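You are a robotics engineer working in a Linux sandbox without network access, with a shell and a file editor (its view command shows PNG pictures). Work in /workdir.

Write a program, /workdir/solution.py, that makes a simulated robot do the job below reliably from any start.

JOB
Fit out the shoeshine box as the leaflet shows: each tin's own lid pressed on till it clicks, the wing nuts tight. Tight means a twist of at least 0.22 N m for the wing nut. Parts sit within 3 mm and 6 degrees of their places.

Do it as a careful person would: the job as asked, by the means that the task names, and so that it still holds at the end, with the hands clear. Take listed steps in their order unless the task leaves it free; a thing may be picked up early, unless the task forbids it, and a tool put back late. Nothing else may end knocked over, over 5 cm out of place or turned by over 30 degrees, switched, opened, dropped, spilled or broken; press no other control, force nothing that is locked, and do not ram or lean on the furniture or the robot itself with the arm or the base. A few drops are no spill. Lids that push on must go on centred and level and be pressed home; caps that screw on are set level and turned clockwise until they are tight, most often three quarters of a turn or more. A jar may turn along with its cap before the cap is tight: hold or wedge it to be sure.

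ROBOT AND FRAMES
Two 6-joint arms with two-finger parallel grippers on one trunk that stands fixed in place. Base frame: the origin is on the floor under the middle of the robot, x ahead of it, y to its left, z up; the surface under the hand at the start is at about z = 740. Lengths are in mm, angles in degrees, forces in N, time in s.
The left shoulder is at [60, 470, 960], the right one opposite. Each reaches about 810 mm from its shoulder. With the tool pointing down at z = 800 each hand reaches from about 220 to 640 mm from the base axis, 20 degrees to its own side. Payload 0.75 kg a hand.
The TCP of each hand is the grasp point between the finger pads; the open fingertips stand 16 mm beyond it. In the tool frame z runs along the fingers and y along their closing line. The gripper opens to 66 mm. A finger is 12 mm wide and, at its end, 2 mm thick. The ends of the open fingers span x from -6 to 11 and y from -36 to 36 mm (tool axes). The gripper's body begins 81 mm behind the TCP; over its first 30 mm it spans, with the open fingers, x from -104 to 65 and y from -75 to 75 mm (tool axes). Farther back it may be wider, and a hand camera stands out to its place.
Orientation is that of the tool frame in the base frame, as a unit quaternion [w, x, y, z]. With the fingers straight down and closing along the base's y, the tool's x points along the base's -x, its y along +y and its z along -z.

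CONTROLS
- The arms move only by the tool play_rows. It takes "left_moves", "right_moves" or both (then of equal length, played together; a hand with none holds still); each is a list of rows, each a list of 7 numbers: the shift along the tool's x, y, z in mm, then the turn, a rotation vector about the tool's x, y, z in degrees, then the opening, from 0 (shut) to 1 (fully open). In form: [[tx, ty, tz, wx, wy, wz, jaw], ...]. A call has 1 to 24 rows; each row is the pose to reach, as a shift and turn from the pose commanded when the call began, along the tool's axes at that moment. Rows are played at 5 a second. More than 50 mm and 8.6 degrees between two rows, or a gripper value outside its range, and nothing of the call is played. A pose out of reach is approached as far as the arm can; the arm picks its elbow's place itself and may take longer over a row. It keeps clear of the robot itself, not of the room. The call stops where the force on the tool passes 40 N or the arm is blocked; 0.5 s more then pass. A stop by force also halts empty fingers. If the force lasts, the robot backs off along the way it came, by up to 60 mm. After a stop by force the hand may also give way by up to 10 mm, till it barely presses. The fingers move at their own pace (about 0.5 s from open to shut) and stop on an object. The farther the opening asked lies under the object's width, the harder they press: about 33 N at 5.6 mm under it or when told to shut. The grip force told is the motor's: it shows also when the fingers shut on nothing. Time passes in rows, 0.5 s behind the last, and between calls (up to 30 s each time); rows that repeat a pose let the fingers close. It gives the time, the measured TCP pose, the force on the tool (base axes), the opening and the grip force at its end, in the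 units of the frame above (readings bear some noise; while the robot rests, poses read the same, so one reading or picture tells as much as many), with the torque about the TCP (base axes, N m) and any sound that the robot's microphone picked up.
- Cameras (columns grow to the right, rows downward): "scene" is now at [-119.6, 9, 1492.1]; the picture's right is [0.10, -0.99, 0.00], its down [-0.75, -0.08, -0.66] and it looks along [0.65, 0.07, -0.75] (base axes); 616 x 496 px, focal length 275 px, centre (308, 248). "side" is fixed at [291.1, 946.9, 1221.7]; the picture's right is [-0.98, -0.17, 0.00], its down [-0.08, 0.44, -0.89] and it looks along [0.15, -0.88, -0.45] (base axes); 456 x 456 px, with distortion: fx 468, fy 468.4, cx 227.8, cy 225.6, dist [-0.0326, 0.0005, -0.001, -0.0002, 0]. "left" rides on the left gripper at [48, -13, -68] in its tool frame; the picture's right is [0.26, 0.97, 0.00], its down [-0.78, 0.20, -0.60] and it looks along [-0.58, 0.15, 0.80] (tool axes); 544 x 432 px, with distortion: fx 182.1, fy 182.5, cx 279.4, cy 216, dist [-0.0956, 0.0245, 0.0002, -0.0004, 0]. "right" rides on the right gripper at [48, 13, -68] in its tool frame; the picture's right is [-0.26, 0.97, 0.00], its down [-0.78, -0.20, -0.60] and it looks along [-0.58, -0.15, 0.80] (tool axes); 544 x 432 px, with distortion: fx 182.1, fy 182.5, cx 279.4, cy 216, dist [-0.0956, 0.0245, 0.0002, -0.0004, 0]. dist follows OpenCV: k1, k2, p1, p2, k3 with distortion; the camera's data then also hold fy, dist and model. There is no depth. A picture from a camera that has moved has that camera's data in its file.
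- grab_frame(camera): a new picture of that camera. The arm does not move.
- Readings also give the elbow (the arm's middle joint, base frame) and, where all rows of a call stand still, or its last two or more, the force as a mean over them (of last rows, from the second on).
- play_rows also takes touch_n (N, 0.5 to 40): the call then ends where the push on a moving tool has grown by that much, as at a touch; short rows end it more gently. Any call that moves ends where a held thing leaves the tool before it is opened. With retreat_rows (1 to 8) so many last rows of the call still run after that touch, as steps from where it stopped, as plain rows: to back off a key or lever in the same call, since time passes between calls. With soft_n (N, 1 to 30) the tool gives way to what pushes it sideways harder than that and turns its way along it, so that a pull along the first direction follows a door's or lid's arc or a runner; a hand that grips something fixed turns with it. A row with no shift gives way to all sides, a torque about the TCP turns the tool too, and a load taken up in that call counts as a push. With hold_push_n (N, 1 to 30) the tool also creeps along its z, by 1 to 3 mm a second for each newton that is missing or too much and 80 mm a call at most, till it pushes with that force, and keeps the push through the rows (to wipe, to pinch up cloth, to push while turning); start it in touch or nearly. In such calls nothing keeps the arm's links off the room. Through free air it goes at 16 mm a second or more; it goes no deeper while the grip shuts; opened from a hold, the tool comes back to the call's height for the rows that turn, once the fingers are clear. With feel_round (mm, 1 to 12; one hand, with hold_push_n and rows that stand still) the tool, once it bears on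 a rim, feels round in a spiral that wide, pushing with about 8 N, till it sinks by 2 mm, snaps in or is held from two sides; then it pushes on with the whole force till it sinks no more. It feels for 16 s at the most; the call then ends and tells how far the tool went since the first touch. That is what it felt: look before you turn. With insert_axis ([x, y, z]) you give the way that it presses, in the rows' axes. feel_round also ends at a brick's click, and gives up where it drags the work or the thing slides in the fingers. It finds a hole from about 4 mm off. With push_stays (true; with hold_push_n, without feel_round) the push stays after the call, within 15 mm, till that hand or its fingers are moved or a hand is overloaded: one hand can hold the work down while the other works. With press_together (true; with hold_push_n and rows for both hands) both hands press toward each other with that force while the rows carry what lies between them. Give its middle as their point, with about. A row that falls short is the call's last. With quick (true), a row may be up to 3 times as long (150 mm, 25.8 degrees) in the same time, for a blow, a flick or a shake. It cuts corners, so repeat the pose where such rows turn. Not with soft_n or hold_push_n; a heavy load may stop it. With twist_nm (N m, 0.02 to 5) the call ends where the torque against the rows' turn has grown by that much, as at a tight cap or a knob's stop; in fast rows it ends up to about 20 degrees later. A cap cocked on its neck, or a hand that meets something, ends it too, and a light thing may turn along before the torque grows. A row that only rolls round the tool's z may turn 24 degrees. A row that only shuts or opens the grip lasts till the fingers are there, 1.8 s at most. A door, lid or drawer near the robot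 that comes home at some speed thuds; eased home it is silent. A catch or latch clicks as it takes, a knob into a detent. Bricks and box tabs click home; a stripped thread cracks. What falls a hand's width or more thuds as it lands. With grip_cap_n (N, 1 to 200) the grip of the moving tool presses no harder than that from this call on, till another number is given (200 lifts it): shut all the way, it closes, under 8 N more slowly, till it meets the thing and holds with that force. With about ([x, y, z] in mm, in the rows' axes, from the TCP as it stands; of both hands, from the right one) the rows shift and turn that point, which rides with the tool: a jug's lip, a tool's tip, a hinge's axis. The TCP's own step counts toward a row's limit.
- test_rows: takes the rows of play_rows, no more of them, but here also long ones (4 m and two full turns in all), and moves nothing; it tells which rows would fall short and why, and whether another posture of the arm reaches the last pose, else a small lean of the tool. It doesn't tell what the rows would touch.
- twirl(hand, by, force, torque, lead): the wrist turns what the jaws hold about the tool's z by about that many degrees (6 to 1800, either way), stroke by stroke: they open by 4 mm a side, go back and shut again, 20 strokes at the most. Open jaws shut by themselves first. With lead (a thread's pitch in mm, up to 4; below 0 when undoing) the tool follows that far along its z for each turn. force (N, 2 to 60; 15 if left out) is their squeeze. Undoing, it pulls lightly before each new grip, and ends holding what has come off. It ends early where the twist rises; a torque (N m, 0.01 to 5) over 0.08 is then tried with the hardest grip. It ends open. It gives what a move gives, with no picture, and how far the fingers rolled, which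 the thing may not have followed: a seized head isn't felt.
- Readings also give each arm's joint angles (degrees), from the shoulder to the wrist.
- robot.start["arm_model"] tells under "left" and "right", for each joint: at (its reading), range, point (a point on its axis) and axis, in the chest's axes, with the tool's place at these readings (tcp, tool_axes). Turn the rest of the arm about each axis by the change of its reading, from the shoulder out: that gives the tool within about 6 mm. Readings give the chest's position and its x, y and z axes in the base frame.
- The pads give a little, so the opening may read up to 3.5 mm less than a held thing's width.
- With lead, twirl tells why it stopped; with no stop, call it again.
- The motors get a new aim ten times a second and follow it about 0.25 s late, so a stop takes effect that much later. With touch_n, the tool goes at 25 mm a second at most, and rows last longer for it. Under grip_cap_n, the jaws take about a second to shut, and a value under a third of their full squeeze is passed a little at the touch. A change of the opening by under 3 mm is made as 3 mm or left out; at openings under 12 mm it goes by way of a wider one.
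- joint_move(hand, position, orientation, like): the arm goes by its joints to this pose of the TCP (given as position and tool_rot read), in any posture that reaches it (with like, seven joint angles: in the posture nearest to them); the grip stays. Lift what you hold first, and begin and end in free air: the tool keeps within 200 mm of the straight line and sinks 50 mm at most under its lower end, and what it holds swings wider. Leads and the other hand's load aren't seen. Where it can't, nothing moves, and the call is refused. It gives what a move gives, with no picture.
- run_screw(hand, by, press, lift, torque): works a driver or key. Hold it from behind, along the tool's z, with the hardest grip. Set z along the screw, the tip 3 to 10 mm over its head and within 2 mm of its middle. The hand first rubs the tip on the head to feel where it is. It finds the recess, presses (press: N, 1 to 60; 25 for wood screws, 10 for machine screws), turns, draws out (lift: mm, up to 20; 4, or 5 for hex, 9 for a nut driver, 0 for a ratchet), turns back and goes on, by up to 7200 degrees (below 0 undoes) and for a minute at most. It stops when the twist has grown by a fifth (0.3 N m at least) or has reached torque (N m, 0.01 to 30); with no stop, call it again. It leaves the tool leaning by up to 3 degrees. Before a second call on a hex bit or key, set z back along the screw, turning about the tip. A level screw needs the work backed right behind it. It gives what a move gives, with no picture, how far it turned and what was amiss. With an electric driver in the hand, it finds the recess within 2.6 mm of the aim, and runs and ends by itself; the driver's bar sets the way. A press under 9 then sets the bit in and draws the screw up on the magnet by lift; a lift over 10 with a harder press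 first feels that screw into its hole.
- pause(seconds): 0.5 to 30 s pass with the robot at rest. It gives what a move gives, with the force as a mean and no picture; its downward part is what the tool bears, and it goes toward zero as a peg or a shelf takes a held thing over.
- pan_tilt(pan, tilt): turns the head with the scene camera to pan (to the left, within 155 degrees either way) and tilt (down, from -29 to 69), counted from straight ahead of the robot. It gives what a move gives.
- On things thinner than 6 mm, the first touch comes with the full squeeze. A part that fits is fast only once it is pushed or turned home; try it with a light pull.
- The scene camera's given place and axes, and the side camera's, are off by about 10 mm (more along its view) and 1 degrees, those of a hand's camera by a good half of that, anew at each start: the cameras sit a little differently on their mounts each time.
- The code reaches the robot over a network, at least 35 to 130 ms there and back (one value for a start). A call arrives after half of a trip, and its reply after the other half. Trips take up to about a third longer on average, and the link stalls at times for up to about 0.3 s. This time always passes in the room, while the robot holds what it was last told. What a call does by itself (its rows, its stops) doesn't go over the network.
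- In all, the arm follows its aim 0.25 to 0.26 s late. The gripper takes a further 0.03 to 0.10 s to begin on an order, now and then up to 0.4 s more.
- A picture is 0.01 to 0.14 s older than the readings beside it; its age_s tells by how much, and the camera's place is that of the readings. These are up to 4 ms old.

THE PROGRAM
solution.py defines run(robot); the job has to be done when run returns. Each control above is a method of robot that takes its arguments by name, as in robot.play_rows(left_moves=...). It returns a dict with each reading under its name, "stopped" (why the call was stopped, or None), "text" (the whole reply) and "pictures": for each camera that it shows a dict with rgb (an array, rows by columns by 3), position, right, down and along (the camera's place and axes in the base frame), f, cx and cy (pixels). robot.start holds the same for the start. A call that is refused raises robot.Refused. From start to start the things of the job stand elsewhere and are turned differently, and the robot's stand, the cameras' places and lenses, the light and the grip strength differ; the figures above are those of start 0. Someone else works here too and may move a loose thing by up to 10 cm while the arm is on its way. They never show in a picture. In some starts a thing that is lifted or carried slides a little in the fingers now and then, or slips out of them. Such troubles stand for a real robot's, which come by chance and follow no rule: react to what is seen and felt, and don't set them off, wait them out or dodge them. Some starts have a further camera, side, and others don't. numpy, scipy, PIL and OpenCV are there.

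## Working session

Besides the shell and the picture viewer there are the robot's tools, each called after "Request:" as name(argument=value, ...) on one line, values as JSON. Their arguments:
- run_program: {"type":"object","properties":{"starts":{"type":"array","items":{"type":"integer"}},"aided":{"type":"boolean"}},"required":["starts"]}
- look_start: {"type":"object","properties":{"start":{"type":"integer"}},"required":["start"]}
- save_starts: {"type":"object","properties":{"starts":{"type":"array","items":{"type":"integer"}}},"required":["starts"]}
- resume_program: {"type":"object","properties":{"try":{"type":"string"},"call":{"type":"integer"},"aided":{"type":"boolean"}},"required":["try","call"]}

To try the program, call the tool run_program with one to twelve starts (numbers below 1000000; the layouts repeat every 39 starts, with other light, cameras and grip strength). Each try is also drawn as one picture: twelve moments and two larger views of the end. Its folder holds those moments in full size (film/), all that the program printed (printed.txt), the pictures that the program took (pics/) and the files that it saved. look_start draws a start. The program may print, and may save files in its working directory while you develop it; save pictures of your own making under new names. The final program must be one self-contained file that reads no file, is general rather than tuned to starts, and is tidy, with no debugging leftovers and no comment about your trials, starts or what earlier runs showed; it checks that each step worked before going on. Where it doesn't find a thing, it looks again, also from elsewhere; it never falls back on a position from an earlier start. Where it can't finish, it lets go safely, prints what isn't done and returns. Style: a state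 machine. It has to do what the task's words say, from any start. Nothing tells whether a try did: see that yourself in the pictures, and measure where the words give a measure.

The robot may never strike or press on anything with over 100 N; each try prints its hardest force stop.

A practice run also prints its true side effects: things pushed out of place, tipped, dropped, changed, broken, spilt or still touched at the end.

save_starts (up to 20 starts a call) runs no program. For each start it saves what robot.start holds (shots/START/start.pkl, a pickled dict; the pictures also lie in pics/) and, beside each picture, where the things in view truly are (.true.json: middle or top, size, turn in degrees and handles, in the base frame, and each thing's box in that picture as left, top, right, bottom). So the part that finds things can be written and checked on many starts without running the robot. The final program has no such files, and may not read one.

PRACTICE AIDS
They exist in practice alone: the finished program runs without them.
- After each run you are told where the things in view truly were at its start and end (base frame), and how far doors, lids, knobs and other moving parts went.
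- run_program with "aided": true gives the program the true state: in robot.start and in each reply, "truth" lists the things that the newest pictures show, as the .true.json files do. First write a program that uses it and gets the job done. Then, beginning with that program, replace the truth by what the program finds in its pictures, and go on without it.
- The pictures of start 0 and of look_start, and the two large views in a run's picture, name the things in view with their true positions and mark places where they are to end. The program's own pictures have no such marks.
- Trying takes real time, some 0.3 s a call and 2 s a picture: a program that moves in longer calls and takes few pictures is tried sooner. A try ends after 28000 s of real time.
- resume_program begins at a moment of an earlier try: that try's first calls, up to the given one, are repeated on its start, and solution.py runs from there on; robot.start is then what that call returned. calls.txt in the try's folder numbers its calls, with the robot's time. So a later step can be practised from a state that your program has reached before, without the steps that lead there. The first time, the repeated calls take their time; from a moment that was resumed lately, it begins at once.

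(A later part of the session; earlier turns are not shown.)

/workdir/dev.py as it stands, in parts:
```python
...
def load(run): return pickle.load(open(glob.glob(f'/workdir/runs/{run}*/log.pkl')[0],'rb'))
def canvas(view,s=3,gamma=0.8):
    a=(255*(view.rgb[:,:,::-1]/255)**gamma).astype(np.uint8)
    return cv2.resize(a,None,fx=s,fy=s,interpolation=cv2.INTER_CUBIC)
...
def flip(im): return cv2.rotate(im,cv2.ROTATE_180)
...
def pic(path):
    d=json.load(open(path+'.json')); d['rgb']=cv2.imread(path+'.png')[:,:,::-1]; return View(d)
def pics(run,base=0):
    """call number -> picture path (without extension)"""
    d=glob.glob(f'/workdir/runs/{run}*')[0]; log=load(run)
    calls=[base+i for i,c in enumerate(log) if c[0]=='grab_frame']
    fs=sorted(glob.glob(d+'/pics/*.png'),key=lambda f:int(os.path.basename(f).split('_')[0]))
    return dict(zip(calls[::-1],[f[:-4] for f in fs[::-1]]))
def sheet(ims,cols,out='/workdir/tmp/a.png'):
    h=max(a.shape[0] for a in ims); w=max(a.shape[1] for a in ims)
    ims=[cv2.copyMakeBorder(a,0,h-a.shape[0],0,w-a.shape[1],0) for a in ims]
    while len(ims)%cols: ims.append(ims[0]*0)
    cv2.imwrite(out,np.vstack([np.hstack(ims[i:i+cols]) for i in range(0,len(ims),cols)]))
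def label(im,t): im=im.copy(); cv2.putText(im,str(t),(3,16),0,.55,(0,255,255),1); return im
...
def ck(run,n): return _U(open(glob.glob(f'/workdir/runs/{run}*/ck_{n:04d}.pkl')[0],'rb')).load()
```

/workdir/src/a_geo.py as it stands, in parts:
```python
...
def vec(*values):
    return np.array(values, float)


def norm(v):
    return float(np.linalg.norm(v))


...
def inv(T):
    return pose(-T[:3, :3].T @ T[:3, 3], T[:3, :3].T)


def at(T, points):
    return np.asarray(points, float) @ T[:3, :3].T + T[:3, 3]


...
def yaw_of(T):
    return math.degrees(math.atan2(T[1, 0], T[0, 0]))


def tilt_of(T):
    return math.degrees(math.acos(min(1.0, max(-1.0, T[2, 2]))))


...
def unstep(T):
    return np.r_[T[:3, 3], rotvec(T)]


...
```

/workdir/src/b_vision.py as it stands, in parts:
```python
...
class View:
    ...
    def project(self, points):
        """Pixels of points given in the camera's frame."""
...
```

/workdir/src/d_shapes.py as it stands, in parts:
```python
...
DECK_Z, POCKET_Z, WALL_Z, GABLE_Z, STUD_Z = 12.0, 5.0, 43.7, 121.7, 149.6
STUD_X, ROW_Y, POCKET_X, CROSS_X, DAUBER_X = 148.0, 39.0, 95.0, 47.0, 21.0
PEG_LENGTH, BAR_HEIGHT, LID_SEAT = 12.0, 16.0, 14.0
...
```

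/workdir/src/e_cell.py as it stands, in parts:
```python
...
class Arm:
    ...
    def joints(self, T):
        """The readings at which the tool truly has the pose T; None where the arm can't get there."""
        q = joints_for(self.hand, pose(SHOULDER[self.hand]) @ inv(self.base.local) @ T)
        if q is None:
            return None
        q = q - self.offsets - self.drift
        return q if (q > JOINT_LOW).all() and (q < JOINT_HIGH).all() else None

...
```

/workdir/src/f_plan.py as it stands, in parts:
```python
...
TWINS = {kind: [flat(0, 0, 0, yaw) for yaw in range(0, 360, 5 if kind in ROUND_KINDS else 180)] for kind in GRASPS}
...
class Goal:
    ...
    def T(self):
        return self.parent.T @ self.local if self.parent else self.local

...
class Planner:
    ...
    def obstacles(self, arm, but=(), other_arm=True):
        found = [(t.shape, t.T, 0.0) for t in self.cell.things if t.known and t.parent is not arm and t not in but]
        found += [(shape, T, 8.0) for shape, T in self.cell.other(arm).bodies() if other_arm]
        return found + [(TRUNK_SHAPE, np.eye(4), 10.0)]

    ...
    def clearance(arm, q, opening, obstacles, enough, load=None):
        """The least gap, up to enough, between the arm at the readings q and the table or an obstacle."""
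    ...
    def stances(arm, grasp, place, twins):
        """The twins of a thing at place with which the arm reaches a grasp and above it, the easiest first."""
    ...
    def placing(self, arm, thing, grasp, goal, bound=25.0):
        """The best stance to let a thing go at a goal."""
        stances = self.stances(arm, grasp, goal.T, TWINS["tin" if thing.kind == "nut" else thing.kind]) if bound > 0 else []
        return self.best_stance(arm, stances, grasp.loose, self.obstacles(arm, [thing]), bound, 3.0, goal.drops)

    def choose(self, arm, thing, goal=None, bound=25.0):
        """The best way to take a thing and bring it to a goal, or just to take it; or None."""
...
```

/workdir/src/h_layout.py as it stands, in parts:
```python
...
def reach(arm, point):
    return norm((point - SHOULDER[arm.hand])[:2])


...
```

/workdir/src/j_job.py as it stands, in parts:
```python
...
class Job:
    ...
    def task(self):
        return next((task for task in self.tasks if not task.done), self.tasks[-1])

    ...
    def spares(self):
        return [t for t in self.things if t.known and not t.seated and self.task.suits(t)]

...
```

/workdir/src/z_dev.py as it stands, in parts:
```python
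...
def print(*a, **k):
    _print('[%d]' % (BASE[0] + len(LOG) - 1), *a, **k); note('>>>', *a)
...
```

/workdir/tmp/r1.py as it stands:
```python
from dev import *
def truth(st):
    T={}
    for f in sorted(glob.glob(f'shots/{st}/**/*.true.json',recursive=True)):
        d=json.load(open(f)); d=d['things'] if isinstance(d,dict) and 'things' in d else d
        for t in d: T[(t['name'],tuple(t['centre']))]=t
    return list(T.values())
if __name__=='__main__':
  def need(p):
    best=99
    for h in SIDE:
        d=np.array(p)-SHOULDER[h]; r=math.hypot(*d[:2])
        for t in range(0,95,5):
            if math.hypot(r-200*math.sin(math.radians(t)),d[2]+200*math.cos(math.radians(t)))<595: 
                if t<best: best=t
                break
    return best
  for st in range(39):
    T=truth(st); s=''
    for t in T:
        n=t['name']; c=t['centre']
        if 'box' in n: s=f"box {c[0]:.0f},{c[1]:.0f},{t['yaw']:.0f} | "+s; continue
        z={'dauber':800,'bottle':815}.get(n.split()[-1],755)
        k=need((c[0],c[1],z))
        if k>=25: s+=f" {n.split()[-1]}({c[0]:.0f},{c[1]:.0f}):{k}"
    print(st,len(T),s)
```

```bash
cd /workdir && grep -v " look " runs/066_start267/trace.txt | cut -c1-190 | tail -62; sed -n 130,264p src/h_layout.py
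```

```text
== [701-704] t1078 cpu0 APPROACH -> PICK 
== [704-711] t1085 cpu0 PICK -> INSERT 
== [711-733] t1111 cpu1 INSERT -> VERIFY 
== [733-733] t1111 cpu0 VERIFY -> SCREW (0.1 5.5 0.1) 
[819]    !! play_rows stopped in row 14 (left hand): the torque grew by the amount asked; the commanded pose is now the measured one ['stopped in row 14 (left hand): the torque grew by the a
[826]   tighten idle -0.04 from -0.01 to -0.52 in -9 deg True
[827]    !! play_rows stopped in row 1 (left hand): the held thing left the tool; the commanded pose is now the measured one ['stopped in row 1 (left hand): the held thing left the tool; the
== [733-830] t1259 cpu3 SCREW -> LOOK_OVER (397.6 177.3 878.5) 
== [830-832] t1265 cpu0 LOOK_OVER -> PLAN 
== [832-832] t1265 cpu0 PLAN -> APPROACH wing nut at (315.2 -486.8 740.0) -> box right cost 3.0 lean 0 drop 0
== [832-834] t1269 cpu0 APPROACH -> PICK 
== [834-840] t1275 cpu0 PICK -> INSERT 
== [840-864] t1313 cpu3 INSERT -> VERIFY 
== [864-864] t1313 cpu0 VERIFY -> SCREW (0.1 6.0 0.1) 
[952]    !! play_rows stopped in row 13 (right hand): the torque grew by the amount asked; the commanded pose is now the measured one ['stopped in row 13 (right hand): the torque grew by the
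[964]   tighten idle -0.01 from -0.01 to -0.43 in 11 deg True
[965]    !! play_rows stopped in row 1 (right hand): the held thing left the tool; the commanded pose is now the measured one ['stopped in row 1 (right hand): the held thing left the tool; t
== [864-968] t1465 cpu2 SCREW -> LOOK_OVER (450.7 -112.7 878.5) 
== [968-970] t1470 cpu0 LOOK_OVER -> PLAN 
== [970-970] t1470 cpu10 PLAN -> APPROACH foot pad at (722.1 -364.3 740.0) -> (605.0 -555.0 740.0) right cost 22.3 lean 23 drop 0
== [970-973] t1487 cpu0 APPROACH -> PLAN 
== [973-973] t1487 cpu9 PLAN -> SLIDE 
== [973-985] t1521 cpu4 SLIDE -> LOOK_OVER 
== [985-987] t1526 cpu0 LOOK_OVER -> PLAN missing ['foot pad']
== [987-987] t1526 cpu0 PLAN -> TRACE 
[990]   locate foot pad 2 merit 1.13 (731.7 -435.2 751.1) tilt 2 yaw 98 (3, 3, 2, 4, 2, 2) cpu 4 true [([728.0, -433.0, 753.0], 0)]
== [987-990] t1531 cpu4 TRACE -> LOOK_OVER 
== [990-992] t1538 cpu0 LOOK_OVER -> PLAN 
== [992-992] t1538 cpu9 PLAN -> SLIDE 
>>> SLIDE: the right arm can't reach there
== [992-999] t1560 cpu4 SLIDE -> RECOVER 
== [999-999] t1560 cpu0 RECOVER -> LOOK_OVER 
== [999-1001] t1565 cpu0 LOOK_OVER -> PLAN missing ['foot pad']
== [1001-1001] t1565 cpu0 PLAN -> TRACE 
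[1004]   locate foot pad 2 merit 1.33 (732.3 -436.0 751.3) tilt 0 yaw -32 (3, 3, 2, 4, 2, 2) cpu 4 true [([728.0, -433.0, 753.0], 0)]
== [1001-1004] t1569 cpu4 TRACE -> LOOK_OVER 
== [1004-1006] t1577 cpu0 LOOK_OVER -> PLAN 
== [1006-1006] t1577 cpu9 PLAN -> SLIDE 
== [1006-1020] t1608 cpu3 SLIDE -> LOOK_OVER 
== [1020-1022] t1614 cpu0 LOOK_OVER -> PLAN missing ['foot pad']
== [1022-1022] t1614 cpu0 PLAN -> TRACE 
[1025]   locate foot pad 2 merit 1.26 (728.2 -372.3 751.1) tilt 0 yaw 20 (3, 3, 2, 4, 2, 2) cpu 4 true [([724.0, -370.0, 753.0], 0)]
== [1022-1025] t1618 cpu4 TRACE -> LOOK_OVER 
== [1025-1027] t1626 cpu0 LOOK_OVER -> PLAN 
== [1027-1027] t1626 cpu8 PLAN -> SLIDE 
>>> SLIDE: no fingertip gets beside the foot pad
== [1027-1027] t1626 cpu3 SLIDE -> RECOVER 
== [1027-1027] t1626 cpu0 RECOVER -> LOOK_OVER 
== [1027-1028] t1626 cpu0 LOOK_OVER -> PLAN missing ['foot pad']
== [1028-1028] t1626 cpu0 PLAN -> TRACE 
[1031]   locate foot pad 2 merit 1.26 (728.3 -372.9 750.6) tilt 1 yaw 41 (3, 3, 2, 4, 2, 2) cpu 4 true [([724.0, -370.0, 753.0], 0)]
== [1028-1031] t1643 cpu4 TRACE -> LOOK_OVER 
== [1031-1033] t1651 cpu0 LOOK_OVER -> PLAN 
== [1033-1033] t1651 cpu9 PLAN -> SLIDE 
>>> SLIDE: no fingertip gets beside the foot pad
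== [1033-1033] t1651 cpu4 SLIDE -> RECOVER 
== [1033-1033] t1651 cpu0 RECOVER -> LOOK_OVER 
== [1033-1034] t1651 cpu0 LOOK_OVER -> PLAN missing ['foot pad']
== [1034-1034] t1651 cpu0 PLAN -> FINISH 
>>> not done: pad
== [1034-1034] t1651 cpu0 FINISH -> DONE 
>>> calls 1035 real 1835 cpu 234
        """The box's poses from start to goal, lifted no higher than it takes to clear what is in between."""
        for lift in (10, 32, 55, 85, 115):
            up = flat(*start[:2, 3], max(TABLE_Z + lift, start[2, 3]), yaw_of(start))
            across = between(up, raised(goal, lift), 12)
            if not self.touched(across, 9):
                break
        down = between(across[-1], raised(goal, 8), 10) + between(raised(goal, 8), goal, 3)
        return between(start, up, 6) + across + down

    def spots(self, thing, keep_out):
        """Free places (x, y, z, yaw) on the table with their costs, outside the box's poses keep_out."""
        length, width = thing.shape.high[:2]
        radius = width if thing.kind in ("bar", "pad") else length
        yaws = range(0, 180, 10) if radius < length else [0]
        spots = np.array(list(itertools.product(range(260, 720, 15), range(-570, 571, 15), [TABLE_Z], yaws)))
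        along = np.linspace(radius - length, length - radius, 1 + int((length - radius) / 15))[:, None, None]
        points = spots[:, :3] + along * np.column_stack([np.cos(np.radians(spots[:, 3])), np.sin(np.radians(spots[:, 3])), 0 * spots[:, 3]])
        gaps = np.where((abs(at(inv(self.cell.first("table").T), points)[..., :2]) < TABLE_HALF - radius - 8).all(2), 60.0, 0)
        for shape, T in [(t.shape, t.T) for t in self.standing() if t is not thing] + [(self.box.shape, T) for T in keep_out]:
            over = abs(at(inv(T), points) - shape.middle)[..., :2] - (shape.high - shape.middle)[:2]
            gaps = np.minimum(gaps, np.linalg.norm(np.maximum(over, 0), axis=2) - radius - 14 * (shape is self.box.shape))
        free = gaps.min(0) > 16
        return spots[free], ((60 - gaps.min(0)[free]) / 25) ** 2

    @staticmethod
    def few(spots, costs, count):
        """Goals at the cheapest few of some places, well apart."""
        chosen = []
        for spot in spots[np.argsort(costs)[:2000]]:
            if len(chosen) < count and all(norm(spot - other) > 40 for other in chosen):
                chosen.append(spot)
        return [Goal(None, flat(*spot)) for spot in chosen]

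    @staticmethod
    def stretch(arm, spots, origin=None):
        """The cost of places far out in an arm's reach, or too near for a hand that leans to reach origin."""
        far = np.linalg.norm(spots[:, :2] - SHOULDER[arm.hand][:2], axis=1)
        least = 300 if origin is None or reach(arm, origin) < 650 else reach(arm, origin) - 110
        return (np.maximum(far - 540, 0) / 50) ** 2 + (np.maximum(least - far, 0) / 30) ** 2

    def direct(self, thing, goal, bound=25.0):
        return cheapest(self.planner.choose(arm, thing, goal, bound) for arm in self.arms)

    def aside(self, thing, keep_out, shunned=None):
        """A plan to stand a thing out of the box's way, and well away from shunned; failing that, to pick it up if it has fallen."""
        spots, costs = self.spots(thing, keep_out)
        costs = costs + np.linalg.norm(spots[:, :3] - thing.T[:3, 3], axis=1) / 120
        if shunned:
            costs += np.maximum(220 - np.linalg.norm(spots[:, :3] - shunned.T[:3, 3], axis=1), 0) / 25
        plans = []
        for arm in self.arms:
            if thing.kind not in DIVIDERS and self.planner.choose(arm, thing):
                for goal in self.few(spots, costs + self.stretch(arm, spots, thing.T[:3, 3]), 6):
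                    plans.append(self.planner.choose(arm, thing, goal))
                    if plans[-1] and plans[-1].cost < 4:
                        break
        return cheapest(plans) or (self.direct(thing, None) if thing.fallen else None)

    def make_way(self, thing, goal):
        """For a thing that no hand gets to its goal: the neighbour, or else the thing, to move first, with its plan."""
        others = [t for t in self.standing() if t is not thing and t.kind in GRASPS and t.kind not in DIVIDERS]
        for other in sorted(others, key=lambda t: gap_between(t.shape, t.T, thing.shape, thing.T, 300))[:4]:
            with other.imagined(None, None):
                helps = self.route(thing, goal)
            if helps and (plan := self.aside(other, [self.box.T], thing)):
                return other, plan
        return thing, self.aside(thing, [self.box.T], thing)

    def ways_in(self, thing):
        """Free shifts for a thing that is too far out, or hemmed in; first those after which it is easiest to take."""
        others, table = [t for t in self.standing() + [self.box] if t is not thing and t.known], self.cell.first("table")

        def gap(T):
            return min(gap_between(thing.shape, T, t.shape, t.T, 12) for t in others)

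        found = []
        for way in [rz(heading) @ EX * length for heading in range(0, 360, 30) for length in (15, 40, 75)]:
            end = shifted(thing.T, way)
            if (abs((inv(table.T) @ end)[:2, 3]) < TABLE_HALF - 30).all() and min(map(gap, between(thing.T, end, 20))) > gap(thing.T) - 1:
                arm = min(self.arms, key=lambda arm: reach(arm, end[:3, 3]))
                with thing.imagined(None, end):
                    plan = self.planner.choose(arm, thing)
                found.append(((plan.cost if plan else 30) + reach(arm, end[:3, 3]) / 40 + norm(way) / 60 - gap(end) / 4, way))
        return [way for _, way in sorted(found, key=lambda entry: entry[0])]

    def put_away(self, arm, goals):
        """A plan to bring the held thing to the first of some goals that the hand gets it to, or else onto a free spot."""
        thing, held = arm.held, arm.grasp._replace(tool=inv(arm.held.local))
        if thing.kind == "short":
            goals = goals + self.free_slots()
        elif thing.kind != "long":
            spots, costs = self.spots(thing, [self.box.T] * self.box.known)
            goals = goals + self.few(spots, costs + np.linalg.norm(spots[:, :2] - thing.T[:2, 3], axis=1) / 120 + self.stretch(arm, spots), 12)
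        return next((Plan(place.cost, arm, arm.grasp, None, place, goal) for goal in goals
                     if (place := self.planner.placing(arm, thing, held, goal))), None)

    def free_slots(self):
        taken = [t.T for t in self.cell.things if t.kind == "short" and t.known and t.parent is self.box]
        slots = [Goal(self.box, flat(x, 0, DECK_Z, 90)) for x in (-CROSS_X, CROSS_X) if self.box.known]
        return [slot for slot in slots if all(norm((slot.T - T)[:3, 3]) > 30 for T in taken)]

    def stops(self, thing, giver, taker):
        """Places where one hand may leave a thing for another, or for itself to take it anew."""
        if thing.kind == "short":
            return self.free_slots()
        if thing.kind in ("long", "bar"):
            return []
        spots, costs = self.spots(thing, [self.box.T])
        if self.bar.known and (thing.kind == "nut" or not self.bar.parent and thing.kind in ("tin", "lid", "bottle")):
            on_bar = at(self.bar.T, [(x, 0, BAR_HEIGHT) for x in (-100, -70, -20, 0, 20, 70, 100)])
            spots, costs = np.vstack([spots, np.pad(on_bar, ((0, 0), (0, 1)))]), np.r_[costs, np.ones(len(on_bar))]
        return self.few(spots, costs + self.stretch(giver, spots, thing.T[:3, 3]) + self.stretch(taker, spots), 5)

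    def route(self, thing, goal):
        """The plan for a thing's next leg: straight to its goal, or to a stop if that makes both ends much easier."""
        best = None if thing.fallen and goal.grasps else self.direct(thing, goal)
        if thing.fallen:
            return best or self.aside(thing, [self.box.T])
        least = best.cost if best else 40.0
        if least < RELAY_COST + (10 if thing.kind == "short" else 1):
            return best
        picks = {arm: self.planner.choose(arm, thing) for arm in self.arms}
        places = {arm: min((grasp.cost + stance.cost for grasp in goal.grasps or GRASPS[thing.kind]
                            if (stance := self.planner.placing(arm, thing, grasp, goal, least - RELAY_COST - grasp.cost))),
                           default=math.inf) for arm in self.arms}
        pairs = [(picks[giver].cost + places[taker] + RELAY_COST, giver, taker)
                 for giver in self.arms for taker in self.arms if picks[giver]]
        for floor, giver, taker in sorted(pairs, key=lambda pair: pair[0]):
            for stop in self.stops(thing, giver, taker) if floor < least - 1 else ():
                first = floor < least - 2 and self.planner.choose(giver, thing, stop, least - RELAY_COST - places[taker])
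                if first:
                    with thing.imagined(None, stop.T @ first.place.twin):
                        second = self.planner.choose(taker, thing, goal, least - RELAY_COST - first.cost)
                    if second:
                        best, least = first, first.cost + second.cost + RELAY_COST
```

```bash
cd /workdir && grep -v " look " runs/066_start261/trace.txt | cut -c1-170 | head -22;  grep -v " look " runs/066_start261/trace.txt | grep -n "wing nut" | head -5 | cut -c1-170; sed -n 1,66p src/h_layout.py; sed -n 84,128p src/h_layout.py; cat tmp/lo.py
```

```text
== [0-29] t44 cpu78 SURVEY -> PLAN missing ['wing nut']
== [29-29] t44 cpu0 PLAN -> SEARCH 
[56]   refind [('wing nut', False)]
== [29-56] t118 cpu8 SEARCH -> PLAN missing ['wing nut']
== [56-56] t118 cpu0 PLAN -> SEARCH 
[83]   refind [('wing nut', False)]
== [56-83] t164 cpu11 SEARCH -> PLAN missing ['wing nut']
== [83-83] t164 cpu1 PLAN -> APPROACH neutral tin at (472.7 183.2 740.0) -> (455.0 240.0 740.0) left cost 0.0 lean 0 drop 0
== [83-85] t179 cpu1 APPROACH -> PICK 
== [85-91] t185 cpu0 PICK -> SET_DOWN 
== [91-100] t195 cpu1 SET_DOWN -> LOOK_OVER (456.0 238.7 740.0) true [446.0, 244.0, 751.0] yaw 15.0 tilt 0
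[102]   refind [('wing nut', '(295.3 -322.2)')]
== [100-102] t199 cpu1 LOOK_OVER -> PLAN 
== [102-102] t199 cpu1 PLAN -> MOVE_BOX (536.8 -37.5) -90 -> (480.0 -10.0) -85 pull 1
== [102-124] t233 cpu6 MOVE_BOX -> LOOK_OVER (479.0 -11.0) -85.0 true [471.0, -4.0, 815.0] yaw -85.0 tilt 0
== [124-127] t243 cpu0 LOOK_OVER -> PLAN 
== [127-127] t243 cpu1 PLAN -> PLAN 
== [127-127] t243 cpu0 PLAN -> APPROACH long divider at (453.4 -242.9 746.0) -> box right cost 3.2 lean 25 drop 0
== [127-130] t250 cpu0 APPROACH -> PICK 
== [130-137] t256 cpu0 PICK -> INSERT 
== [137-164] t302 cpu4 INSERT -> VERIFY 
[165]   verify long 0.85 0.87 d (-0.2 0.3 0.1 0.2 0.1 -0.1)
1:== [0-29] t44 cpu78 SURVEY -> PLAN missing ['wing nut']
3:[56]   refind [('wing nut', False)]
4:== [29-56] t118 cpu8 SEARCH -> PLAN missing ['wing nut']
6:[83]   refind [('wing nut', False)]
7:== [56-83] t164 cpu11 SEARCH -> PLAN missing ['wing nut']


# ---------------------------------------------------------------- where the box and the parts are to go

FIXED_KINDS = ("table", "leaflet", "rack", "rest")
BOX_HALF = vec(153, 86)
STUD_HOLD, HOLD_Z, STUD_GRASP = vec(2.4, 0, 11), 135.0, Grasp(None, 5.8)
NUT_REACH, HAUL_REACHES, RELAY_COST = 562.0, (690, 715, 735), 5.0
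Landing = collections.namedtuple("Landing", "cost T blockers")
Haul = collections.namedtuple("Haul", "near far pull goal")


def reach(arm, point):
    return norm((point - SHOULDER[arm.hand])[:2])


def cheapest(plans):
    return min(filter(None, plans), key=lambda plan: plan.cost, default=None)


def footprint(thing):
    """Points on a thing's edges, as far as they are low enough to be in the box's way."""
    points = at(thing.T, thing.shape.probes)
    return points[points[:, 2] < TABLE_Z + STUD_Z]


def box_gap(T, points, end_margin=0.0):
    """How far points are from the box standing at T, seen from above."""
    over = abs(at(inv(T), points)[:, :2]) - BOX_HALF - vec(end_margin, 0)
    return float(np.linalg.norm(np.maximum(over, 0), axis=1).min())


def between(A, B, pace):
    """Poses after A up to B, about pace mm or a quarter as many degrees apart."""
    way, twist = B[:3, 3] - A[:3, 3], rotvec(A[:3, :3].T @ B[:3, :3])
    count = math.ceil(max(norm(way), 4 * norm(twist)) / pace + 1e-6)
    return [pose(A[:3, 3] + way * k / count, A[:3, :3] @ turn(twist * k / count)) for k in range(1, count + 1)]


class Layout:
    """Decides where the box is to stand, how it gets there, and by which hands and stops a part goes."""

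    def __init__(self, cell, planner):
        self.cell, self.planner, self.arms = cell, planner, list(cell.arms.values())
        self.box, self.bar = cell.first("box"), cell.first("bar")

    def standing(self):
        """What stands or lies on the table beside the box."""
        return [t for t in self.cell.things if t.known and not t.parent and t.kind not in ("table", "box")]

    def stud_ends(self, T):
        """For each arm the x, in the frame of the box at T, of the stud on its side."""
        return {arm: -SIDE[arm.hand] * STUD_X * np.sign(T[1, 0]) for arm in self.arms}

    def landings(self):
        """Poses for the box in which both hands reach into it and work its nuts from above, the best first."""
        across = 90 if abs(wrap(yaw_of(self.box.T) - 90)) < 55 else -90
        places = [flat(x, y, TABLE_Z, across + swing) for x in range(420, 520, 10) for y in range(-60, 90, 10)
                  for swing in range(-20, 26, 5)]
        shorts = [t for t in self.standing() if t.kind == "short"]
        prints, found = {thing: footprint(thing) for thing in self.standing()}, []
        for T in [self.box.T] + places:
            reaches = [reach(arm, at(T, (x, 0, 0))) for arm, x in self.stud_ends(T).items()]
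            if max(reaches) > NUT_REACH + 6 * (T is self.box.T):
                continue
            cost = sum((max(0.0, r - 510) / 30) ** 2 for r in reaches) + (wrap(yaw_of(T) - 90, 180) / 15) ** 2
                found.append(Landing(cost, T, blockers))
        return sorted(found, key=lambda landing: landing.cost)

    @staticmethod
    def stud_tool(arm, T, x, lean):
        """The tool's pose when it pinches the stud at x of the box at T, pointing away from its shoulder."""
        away = T[:3, :3].T @ (at(T, (x, 0, 0)) - SHOULDER[arm.hand])
        return T @ pose((x, 0, HOLD_Z), leaning(math.degrees(math.atan2(away[1], away[0])), lean)) @ pose(-STUD_HOLD)

    def stud_path(self, arm, x, poses, leans):
        """Readings that keep a hand on a stud through these poses of the box; None if it can't."""
        path = [arm.joints(self.stud_tool(arm, T, x, lean)) for T, lean in zip(poses, leans)]
        return None if any(q is None for q in path) else path

    def stud_leans(self, arm, x, poses, firsts=range(0, 65, 5)):
        """How a hand on a stud is to lean through these poses of the box, as steadily as it can."""
        best, least = None, math.inf
        for first, last in itertools.product(firsts, range(0, 65, 5)):
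            cost, leans = ((first - last) / 8) ** 2 + (first / 30) ** 2, np.linspace(first, last, len(poses))
            above = [raised(poses[0], 40)] if len(firsts) > 1 else [poses[0]]
            path = cost < least and self.stud_path(arm, x, above + poses, np.r_[first, leans])
            if path and (cost := cost + 3 * max(map(strain, path))) < least:
                best, least = leans, cost
        if best is None:
            raise Trouble(f"the {arm.hand} hand can't follow the box")
        return best

    def touched(self, poses, margin):
        """The things that the box would come too near in these poses."""
        return [t for t in self.standing() if any(gap_between(self.box.shape, T, t.shape, t.T, margin) < margin for T in poses)]

    def haul(self, goal):
        """The box's way to goal. If its far stud is hard to reach, its near end is lifted and drawn in first."""
        start, ends = self.box.T, self.stud_ends(goal)
        near, far = sorted(self.arms, key=lambda arm: at(start, (ends[arm], 0, 0))[0])
        inward, heel = start[:3, 0] * np.sign(ends[near]), pose((BOX_HALF[0] * np.sign(ends[far]), 0, 0))
        for most, tilt in itertools.product(HAUL_REACHES, (5, 8, 11, 14)):
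            draw = next(d for d in range(0, 400, 10) if reach(far, at(start, (ends[far], 0, 0)) + inward * d) < most
                        or at(start, (ends[near], 0, 0))[0] + inward[0] * d < 250)
            tipped = start @ heel @ pose(R=ry(tilt * np.sign(ends[far]))) @ inv(heel)
            pull = [start] + (between(start, tipped, 8) + between(tipped, shifted(tipped, inward * draw), 12) if draw else [])
            if not draw or not self.touched(pull[1:], 5) or most == HAUL_REACHES[-1] and not self.touched(pull[len(pull) // 3:], 7):
                break
        return Haul((near, ends[near]), (far, ends[far]), pull, goal)

# lo.py RUN ck "calls" [name]: offline locate of the lost thing with recorded views
from rp import *
from dev import *
def views_at(job,run,calls,base=0):
    L=load(run); P=pics(run,base); out=[]
    for c in calls:
        o=next(L[i][2] for i in range(c-base,-1,-1) if 'left_position' in L[i][2])
        for a in job.cell.arms.values(): a.arrived(o)
        d=dict(L[c-base][2]['pictures'][L[c-base][1]['camera']]); d['rgb']=cv2.imread(P[c]+'.png')[:,:,::-1]; cam=L[c-base][1]['camera']
        class R:
            def grab_frame(s,camera): return dict(pictures={camera:d})
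        job.cell.robot=R(); arm=job.cell.arms.get(cam)
        out.append(job.cell.look(arm,*[t for t in (job.box,job.layout.bar) if t.known and (t is job.box or t.seated)])[0] if arm else job.cell.picture())
    return out
if __name__=='__main__':
    run=sys.argv[1]; job=ck(run,int(sys.argv[2])); job.finder.ghosts=[]; thing=next(t for t in job.things if t.lost); last=thing.last[:3,3]; print(thing.name,last)
    V=[]
    for c in eval(sys.argv[3]):
        V+=views_at(job,run,[c])
        if len(V)>1:
            t0=time.time(); m,T,d=job.finder.locate(thing,V,last,len(V)>2); print(len(V),'%.2f'%m,T is not None and (at(T,thing.shape.middle).round(),round(tilt_of(T))),d,'%.0fs'%(time.time()-t0),flush=True)
```

```bash
cd /workdir && cat tmp/rp.py | head -30; cat > tmp/a1.py <<'EOF'
from rp import *
job=ck('066_start261',972); P=job.planner; task=job.task; print(task.kind,task.goal.T[:3,3],job.box.T[:3,3],yaw_of(job.box.T))
for t in job.things: print(t.name,t.known and t.T[:3,3].round(),t.known and round(tilt_of(t.T)),t.seated)
nut=job.spares()[0]
for arm in job.cell.arms.values():
    print(arm.hand,reach(arm,task.goal.T[:3,3]),arm.T[:3,3],arm.offsets)
    for g in task.goal.grasps:
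        st=P.stances(arm,g,task.goal.T,TWINS['tin']); print(len(st),[round(s.cost,1) for s in st[:5]])
        for s in st[:3]:
            q=arm.joints(s.tool); print(q,P.clearance(arm,q,g.loose,P.obstacles(arm,[nut]),5))
        print(P.placing(arm,nut,g,task.goal))
    print(P.choose(arm,nut,task.goal))
EOF
./py tmp/a1.py
```

```text
# replay of a recorded survey through the real Job; usage: rp.py PATTERN [v]
from dev import *
from r1 import truth
def kind_of(n):
    for w in ('box','long','short','lid','tin','bottle','dauber','bar','pad','nut'):
        if w in n: return w
import dev
def old_survey(run):
    S=dev.__dict__.setdefault('_S',dev.SURVEY); dev.SURVEY=S if int(run[:3])>44 else (S[1],)+S[3:]
class Replay:
    class Refused(Exception): pass
    def __init__(s,run):
        old_survey(run); s.log=load(run); s.P=pics(run); s.i=0; s.start=s.log[0][2]
        for h in('left','right'): s.start['pictures'][h]['rgb']=np.zeros((432,544,3),np.uint8)
    def nxt(s): return next((i for i in range(s.i+1,len(s.log)) if s.log[i][0]=='grab_frame'),len(s.log))
    def play_rows(s,**k):
        h=list(k)[0]; c=[i for i in range(s.i+1,s.nxt()) if s.log[i][0]=='play_rows' and h in s.log[i][1]]
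        return s.log[c[-1] if c else s.i-1][2]
    def pan_tilt(s,**k): return {}
    def grab_frame(s,camera):
        s.i=s.nxt(); o=s.log[s.i][2]; d=dict(o['pictures'][camera]); d['rgb']=cv2.imread(s.P[s.i]+'.png')[:,:,::-1]; return dict(pictures={camera:d})
def start_of(run): return int(run.split('start')[1])
def errors(run,job):
    out={}
    for t in job.things:
        ts=[u for u in truth(start_of(run)%39) if kind_of(u['name'])==t.kind and (t.colour is None or t.colour in u['name'])]
        out[t.name]=max(out.get(t.name,0),999 if not t.known else min(norm(at(t.T,t.shape.middle)[:2]-u['centre'][:2]) for u in ts) if ts else 0)
    return out
def surveys(pat):
    rs=[os.path.basename(d) for d in sorted(glob.glob('/workdir/runs/'+pat))]
nut [ 490.52 -155.7   877.72] [480.49  -8.07 739.99] -86.08284116275856
leaflet [713.  35. 740.] 0 False
box [480.  -8. 740.] 0 False
footrest bar [481.  -7. 863.] 0 True
foot pad [ 660. -404.  738.] 7 False
pad's rest [ 447. -407.  740.] 0 False
rack [ 455. -285.  740.] 0 False
long divider [481.  -8. 752.] 0 True
short divider [484. -55. 752.] 0 True
short divider [477.  40. 752.] 0 True
blue-capped bottle [513.  89. 745.] 0 True
red-capped bottle [ 528. -100.  745.] 0 True
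black tin [436.  85. 745.] 0 True
black lid [435.  84. 759.] 0 True
brown tin [441. -11. 745.] 0 True
brown lid [442. -12. 759.] 0 True
neutral tin [ 448. -106.  745.] 0 True
neutral lid [ 448. -106.  759.] 0 True
dauber [520. -27. 745.] 0 True
dauber [517.  15. 745.] 0 True
wing nut [ 493. -498.  740.] 0 False
wing nut [471. 140. 879.] 0 True
left 759.5046301506434 [ 260.25  513.23 1082.94] [-0.75 -0.35 -0.51  3.62 -2.45  0.02]
0 []
None
None
right 533.0419474136902 [ 253.63 -533.09 1081.21] [ 0.41 -0.16  0.01 -2.26 -2.73  0.79]
69 [0.0, 0.0, 0.0, 0.0, 0.0]
[  35.97   40.29   60.06    2.32   82.09 -133.34] 0.22318601410841765
[ 35.59  40.29  60.05   2.32  82.09 131.28] 0.21085643407904087
[  35.98   40.33   59.99    2.32   82.12 -128.33] 0.21888873454608415
None
None
```

```bash
cd /workdir && cat > tmp/a1.py <<'EOF'
from rp import *
for n in sorted(int(f[-8:-4]) for f in glob.glob('/workdir/runs/066_start261/ck_*')):
    if 780<n<980:
        job=ck('066_start261',n); b=job.layout.bar
        if b.parent is job.box: print(n,job.state.name,unstep(inv(job.tasks[13].seat)@b.local@(TWINS['bar'][int(abs(yaw_of(b.local))>90)])), at(b.local,[(-148,0,BAR_HEIGHT),(148,0,BAR_HEIGHT)])[:,2]-GABLE_Z-BAR_HEIGHT)
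P=job.planner; task=job.task; nut=job.spares()[0]; arm=job.cell.arms['right']; g=task.goal.grasps[0]
s=P.stances(arm,g,task.goal.T,TWINS['tin'])[0]; q=arm.joints(s.tool)
for t in job.things:
    c=P.clearance(arm,q,g.loose,[(t.shape,t.T,0)],9)
    if c<8: print(t.name,c)
print(STUD_X,GABLE_Z,BAR_HEIGHT)
EOF
./py tmp/a1.py; grep -v " look " runs/066_start261/trace.txt | cut -c1-170 | grep -A8 "APPROACH footrest bar" | tail -9
```

```text
813 VERIFY [ 0.  0.  0.  0.  0. -0.] [-0. -0.]
816 PLAN [-0.59  0.16  0.45 -0.   -0.11  0.18] [0.16 0.74]
837 PLAN [-0.61  0.15  0.45  0.   -0.12  0.18] [0.15 0.76]
847 INSERT [-0.6   0.15  0.51 -0.02 -0.06  0.18] [0.35 0.67]
866 VERIFY [-1.    0.1   0.86 -0.3  -0.06  0.09] [0.7  1.02]
972 PLAN [-1.06  0.21  1.2  -0.44 -0.18  0.16] [0.72 1.67]
box 6.686460763646522
footrest bar 0.22318601410841765
148.0 121.7 16.0
== [781-781] t1279 cpu0 PLAN -> APPROACH footrest bar at (327.5 -29.2 740.0) -> box right cost 4.0 lean 30 drop 0
== [781-783] t1284 cpu0 APPROACH -> PICK 
== [783-789] t1291 cpu0 PICK -> INSERT 
== [789-813] t1319 cpu2 INSERT -> VERIFY 
[814]   verify bar 0.87 0.87 d (-0.6 0.2 0.5 -0.0 -0.1 0.2)
== [813-814] t1319 cpu0 VERIFY -> CHECK (0.6 0.5 0.1) true in box (-1.0 0.1 122.0) tilt 0
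== [814-814] t1319 cpu0 CHECK -> LOOK_OVER 
== [814-816] t1325 cpu0 LOOK_OVER -> PLAN 
== [816-816] t1325 cpu1 PLAN -> APPROACH wing nut at (295.3 -322.2 740.0) -> (260.0 15.0 740.0) right cost 0.2 lean 5 drop 0
```

```bash
cd /workdir && cat > tmp/pv.py <<'EOF'
# pv.py RUN from to x y z [half] : crops round a base point in all pictures of those calls
from dev import *
run=sys.argv[1]; a,b=int(sys.argv[2]),int(sys.argv[3]); p=vec(*map(float,sys.argv[4:7])); h=int(sys.argv[7]) if len(sys.argv)>7 else 40
base=pickle.load(open(glob.glob(f'/workdir/runs/{run}*/items.pkl')[0],'rb'))[0]; P=pics(run,base); ims=[]
for c in sorted(P):
    if a<=c<=b:
        v=pic(P[c]); q=at(inv(v.read),p)
        if q[2]<30: continue
        u=v.project(q[None])[0]
        if not(0<u[0]<v.rgb.shape[1] and 0<u[1]<v.rgb.shape[0]) or norm(q[:2])/q[2]>2.2: continue
        s=2.5; im=canvas(v,s); H=int(h*s); x,y=(u*s).astype(int); im=np.pad(im,((H,H),(H,H),(0,0)))[y:y+2*H,x:x+2*H]
        ims.append(label(im if 'scene' in P[c] else flip(im),c))
sheet(ims,7)
EOF
./py tmp/pv.py 066_start261 0 102 295 -322 748
```

```text
(no output)
```

View /workdir/tmp/a.png

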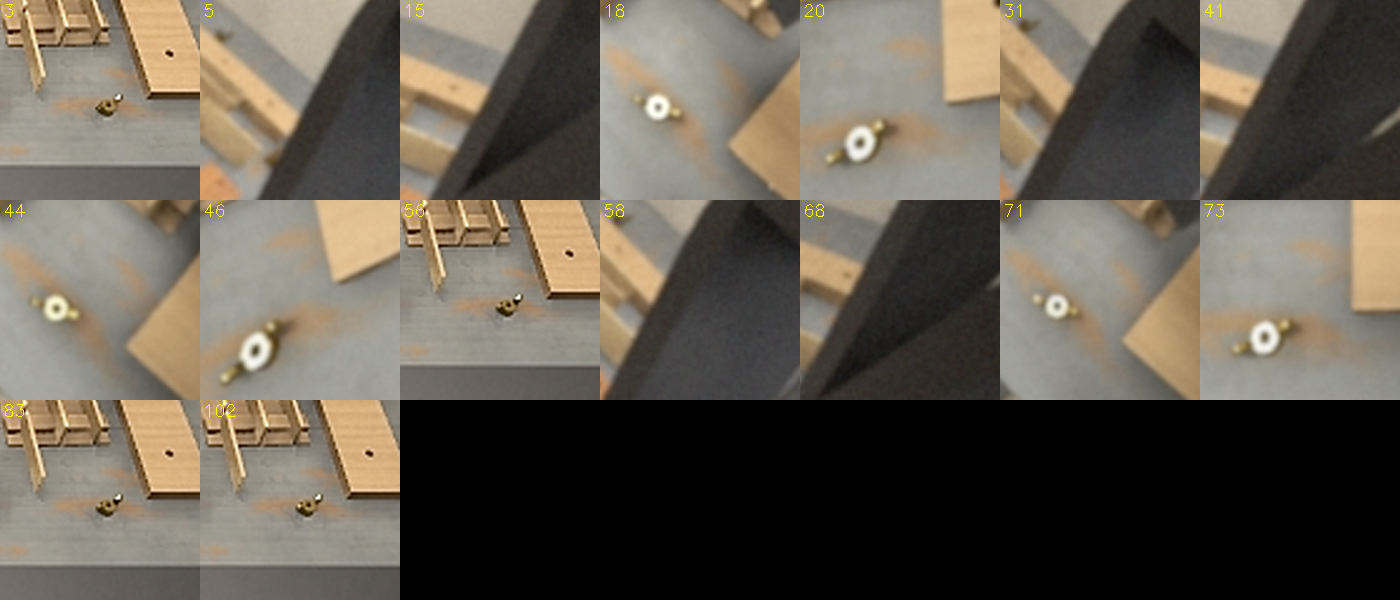

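```bash
cd /workdir && sed -n 30,60p tmp/rp.py; sed -n 1,34p src/d_skins.py; sed -n 100,200p src/d_skins.py
```

```text
    rs=[os.path.basename(d) for d in sorted(glob.glob('/workdir/runs/'+pat))]
    return [r for r in rs if os.path.exists(f'/workdir/runs/{r}/log.pkl') and [c[0] for c in load(r)[1:4]]==['play_rows','pan_tilt','grab_frame'] and sum(c[0]=='grab_frame' for c in load(r))>8]
if __name__=='__main__':
    if len(sys.argv)>2:
        _m=Cell.measure
        def m(self,view,t,take=True,**k):
            f=_m(self,view,t,take,**k)
            if t.kind in('box','bar','table','leaflet') and (take or sys._getframe(1).f_code.co_name!='<genexpr>'): print(' ',view.arm.hand[0] if view.arm else 'h',t.kind,f and '%.2f/%.0f'%(f.score,f.amount),t.T[:2,3].round(),'*'*take,end=';')
            return f
        Cell.measure=m
    _ag=Finder.agreement; AG=[]
    def ag(s,v,t): AG.append(_ag(s,v,t)); return AG[-1]
    Finder.agreement=ag
    for run in surveys(sys.argv[1]):
        del AG[:]
        t0=time.time(); job=Job(Replay(run)); job.survey(); e=errors(run,job)
        print(run,'%.0fs box %.0f worst'%(time.time()-t0,e['box']),{k:round(v) for k,v in e.items() if v>16},'table',job.finder.table.T[:2,3].round(),len(AG)//6,np.round(AG[-6:],2),flush=True)


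# ---------------------------------------------------------------- finding things by their colours

# Each paint beside the table's: log lightness, red over green, green over blue; then the spread of each.
PAINTS = {
    "table": (0.0, 0.0, 0.0, 0.16, 0.022, 0.026),
    "glare": (0.45, 0.02, 0.0, 0.22, 0.04, 0.04),
    "wear": (0.03, 0.12, 0.11, 0.13, 0.08, 0.08),
    "teak": (-0.43, 0.38, 0.34, 0.28, 0.055, 0.1),
    "cedar": (-0.02, 0.34, 0.31, 0.13, 0.04, 0.06),
    "pine": (0.08, 0.19, 0.29, 0.27, 0.05, 0.08),
    "ply": (-0.15, 0.22, 0.29, 0.24, 0.035, 0.055),
    "black": (-0.85, 0.04, 0.03, 0.22, 0.03, 0.035),
    "lacquer": (-0.6, 0.04, 0.02, 0.22, 0.025, 0.03),
    "brown": (-0.58, 0.3, 0.17, 0.18, 0.08, 0.08),
    "tan": (-0.23, 0.36, 0.26, 0.2, 0.1, 0.11),
    "cream": (0.38, 0.045, 0.24, 0.13, 0.035, 0.055),
    "ivory": (0.4, 0.04, 0.11, 0.14, 0.028, 0.055),
    "white": (0.36, 0.04, 0.03, 0.15, 0.025, 0.04),
    "steel": (-0.3, 0.07, 0.09, 0.25, 0.05, 0.08),
    "tinplate": (0.15, 0.06, 0.12, 0.28, 0.035, 0.055),
    "blue": (-0.22, -0.33, -0.46, 0.22, 0.14, 0.12),
    "red": (-0.42, 1.0, 0.07, 0.25, 0.24, 0.05),
    "beech": (-0.29, 0.18, 0.22, 0.22, 0.045, 0.07),
    "bristle": (-0.48, 0.145, 0.1, 0.17, 0.04, 0.04),
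    "brass": (-0.45, 0.15, 0.42, 0.4, 0.06, 0.2),
}
ANY_COLOUR = 10.0
PLAIN_PAINTS = {"box": "teak", "bar": "cedar", "rack": "ply", "rest": "pine", "long": "pine", "short": "pine",
                "nut": "brass", "leaflet": "white"}
BACKDROPS = {DECK_SHAPE: "teak", **{SHAPES[kind]: paint for kind, paint in PLAIN_PAINTS.items()}}

# How things lie (tilt, spin) when they have fallen over on level ground.
            self.cover(*screen)
        sinking = self.rays @ self.eye[2, :3]
        reach = (self.eye[2, 3] - TABLE_Z) / np.maximum(-sinking, 1e-3)
        spots = at(self.eye, self.rays * reach[..., None])
        bare = (reach < self.depth) & (abs(spots[..., 0] - 510) < 190) & (abs(spots[..., 1]) < 570)
        self.usable = bare.sum() > 100
        self.colours = np.log(view.tone + 0.04) @ np.array([[1 / 3, 1, 0], [1 / 3, -1, 1], [1 / 3, 0, -1]], np.float32)
        samples = self.colours[::3, ::3][bare | ~self.usable]
        table = np.diag(np.percentile(samples, (55, 25, 25), axis=0))
        for _ in range(6):
            table = np.average(samples, 0, likeness(samples - table, PAINTS["table"]))
        self.colours -= table.astype(np.float32)
        self.burnt = np.where(view.tone[..., 1] > 0.95, 5 * ANY_COLOUR, 0)
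        backdrop = cv2.resize(self.backdrop, (view.width, view.height), interpolation=cv2.INTER_NEAREST)
        self.bare = np.minimum(bareness(self.colours) + likeness(self.colours, backdrop), np.where(self.burnt, ANY_COLOUR, np.inf))

    def cover(self, shape, T, margin):
        """Put in a known shape at the pose T (camera's frame)."""
        middle, back = at(T, shape.middle), inv(T)
        across = np.linalg.norm(np.cross(self.rays, middle), axis=2) / np.linalg.norm(self.rays, axis=2)
        near = across < shape.radius + 3 * margin
        if near.any():
            found = np.full(self.depth.shape, np.inf)
            found[near] = shape.depths(back[:3, 3], self.rays[near] @ back[:3, :3].T, margin + 1.5)
            self.backdrop[found < self.depth] = PAINTS.get(BACKDROPS.get(shape), 9.0)
            self.depth = np.minimum(self.depth, found)

    def locate(self, points):
        """The pixels (rows, columns) of points in the camera's frame, and which of them can be seen."""
        pixels = self.view.project(points)
        seen = (points[..., 2] > 12) & self.view.inside(pixels)
        u, v = np.moveaxis(np.where(seen[..., None], pixels + 0.5, 0).astype(np.int32), -1, 0)
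        return (v, u), seen & (points[..., 2] < self.depth[(v + 1) // 3, (u + 1) // 3])

    def agreement(self, skin, places, count=None):
        """For each place (x, y, z, yaw): the votes for a skin there, and the share of it that can be seen."""
        back, angles = inv(self.eye), np.radians(places[:, 3:])
        cos, sin = np.cos(angles), np.sin(angles)

        def turned(v):
            return np.stack([cos * v[:, 0] - sin * v[:, 1], sin * v[:, 0] + cos * v[:, 1], 0 * cos + v[:, 2]], -1)

        toward = self.eye[:3, 3] - places[:, :3]
        toward /= np.linalg.norm(toward, axis=1, keepdims=True)
        facing = np.maximum(np.einsum("hnd,hd->hn", turned(skin.normals[:count]), toward), 0)
        facing /= facing.sum(1, keepdims=True) + 1e-6
        index, seen = self.locate(at(back, places[:, None, :3] + turned(skin.points[:count])))
        paints, bare = skin.paints[:count], self.bare[index]
        like = likeness(self.colours[index], paints) + self.burnt[index] * (paints[:, 0] > 0.3)
        votes = ((like - bare - 0.5 * ANY_COLOUR) / (like + bare + ANY_COLOUR) * facing * seen).sum(1)
        share = (facing * seen).sum(1)
        if skin.glossy:
            votes = np.maximum(votes, 0.25 * votes)
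        if count is None and skin.turns != 40:
            facing = np.einsum("hnd,hd->hn", turned(skin.halo_normals), toward) > -0.05
            index, seen = self.locate(at(back, places[:, None, :3] + turned(skin.halo)))
            covered = ANY_COLOUR / (self.bare[index] + 0.05 * likeness(self.colours[index], PAINTS["glare"]) + ANY_COLOUR)
            votes -= 0.8 * share * (covered * facing * seen).sum(1) / ((facing * seen).sum(1) + 3)
        return votes, share


def poll(sights, skin, places, count=None):
    """The mean vote of several sights for each place; it fades where little of the skin is seen."""
    votes, shares = np.zeros(len(places)), np.full(len(places), 0.4)
    for sight in sights:
        points = at(inv(sight.eye), places[:, :3])
        near = (points[:, 2] > 0) & sight.view.inside(sight.view.project(points), -150)
        vote, share = sight.agreement(skin, places[near], count)
        votes[near] += vote
        shares[near] += share
    return votes / shares


def leading(places, votes, count):
    """The places with the most votes, but only a part of them from any one patch of the table."""
    places = places[np.argsort(-votes)]
    patches = places[:, :2] // 70 @ (1, 100)
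    order = np.argsort(patches, kind="stable")
    rank = np.empty(len(places))
    rank[order] = np.arange(len(places)) - np.searchsorted(patches[order], patches[order])
    return places[rank < count / 15][:count]


def seek(sights, skin, allowed, heights=(TABLE_Z,), count=5):
    """The best few poses for a skin, with their votes, wherever allowed(points) lets it be."""
    pitch = float(np.clip(skin.width / 4, 4.5, 20))
    swing = min(30.0, 1.5 * math.degrees(pitch / skin.extent))
    spots = corners(np.arange(200, 900, pitch), np.arange(-700, 700, pitch), heights)
    spots = spots[allowed(spots)]
    yaws = np.arange(-skin.turns / 2, skin.turns / 2 + 1e-3, swing)
    places = np.column_stack([np.repeat(spots, len(yaws), 0), np.tile(yaws, len(spots))]).astype(np.float32)
    for used, kept in ((4, 8000), (16, 900), (None, 300)):
        if len(places):
            parts = np.array_split(places, 1 + len(places) // 20000)
            places = leading(places, np.hstack([poll(sights, skin, part, used) for part in parts]), kept)
    found = []
    while len(places) and len(found) < count:
        close = np.linalg.norm(places[:, :2] - places[0, :2], axis=1) < 4 * pitch
        close &= abs(wrap(places[:, 3] - places[0, 3], max(skin.turns, 180))) < 3 * swing
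        group, places = places[close][:6], places[~close]
        for scale in (0.5, 0.25, 0.12):
```

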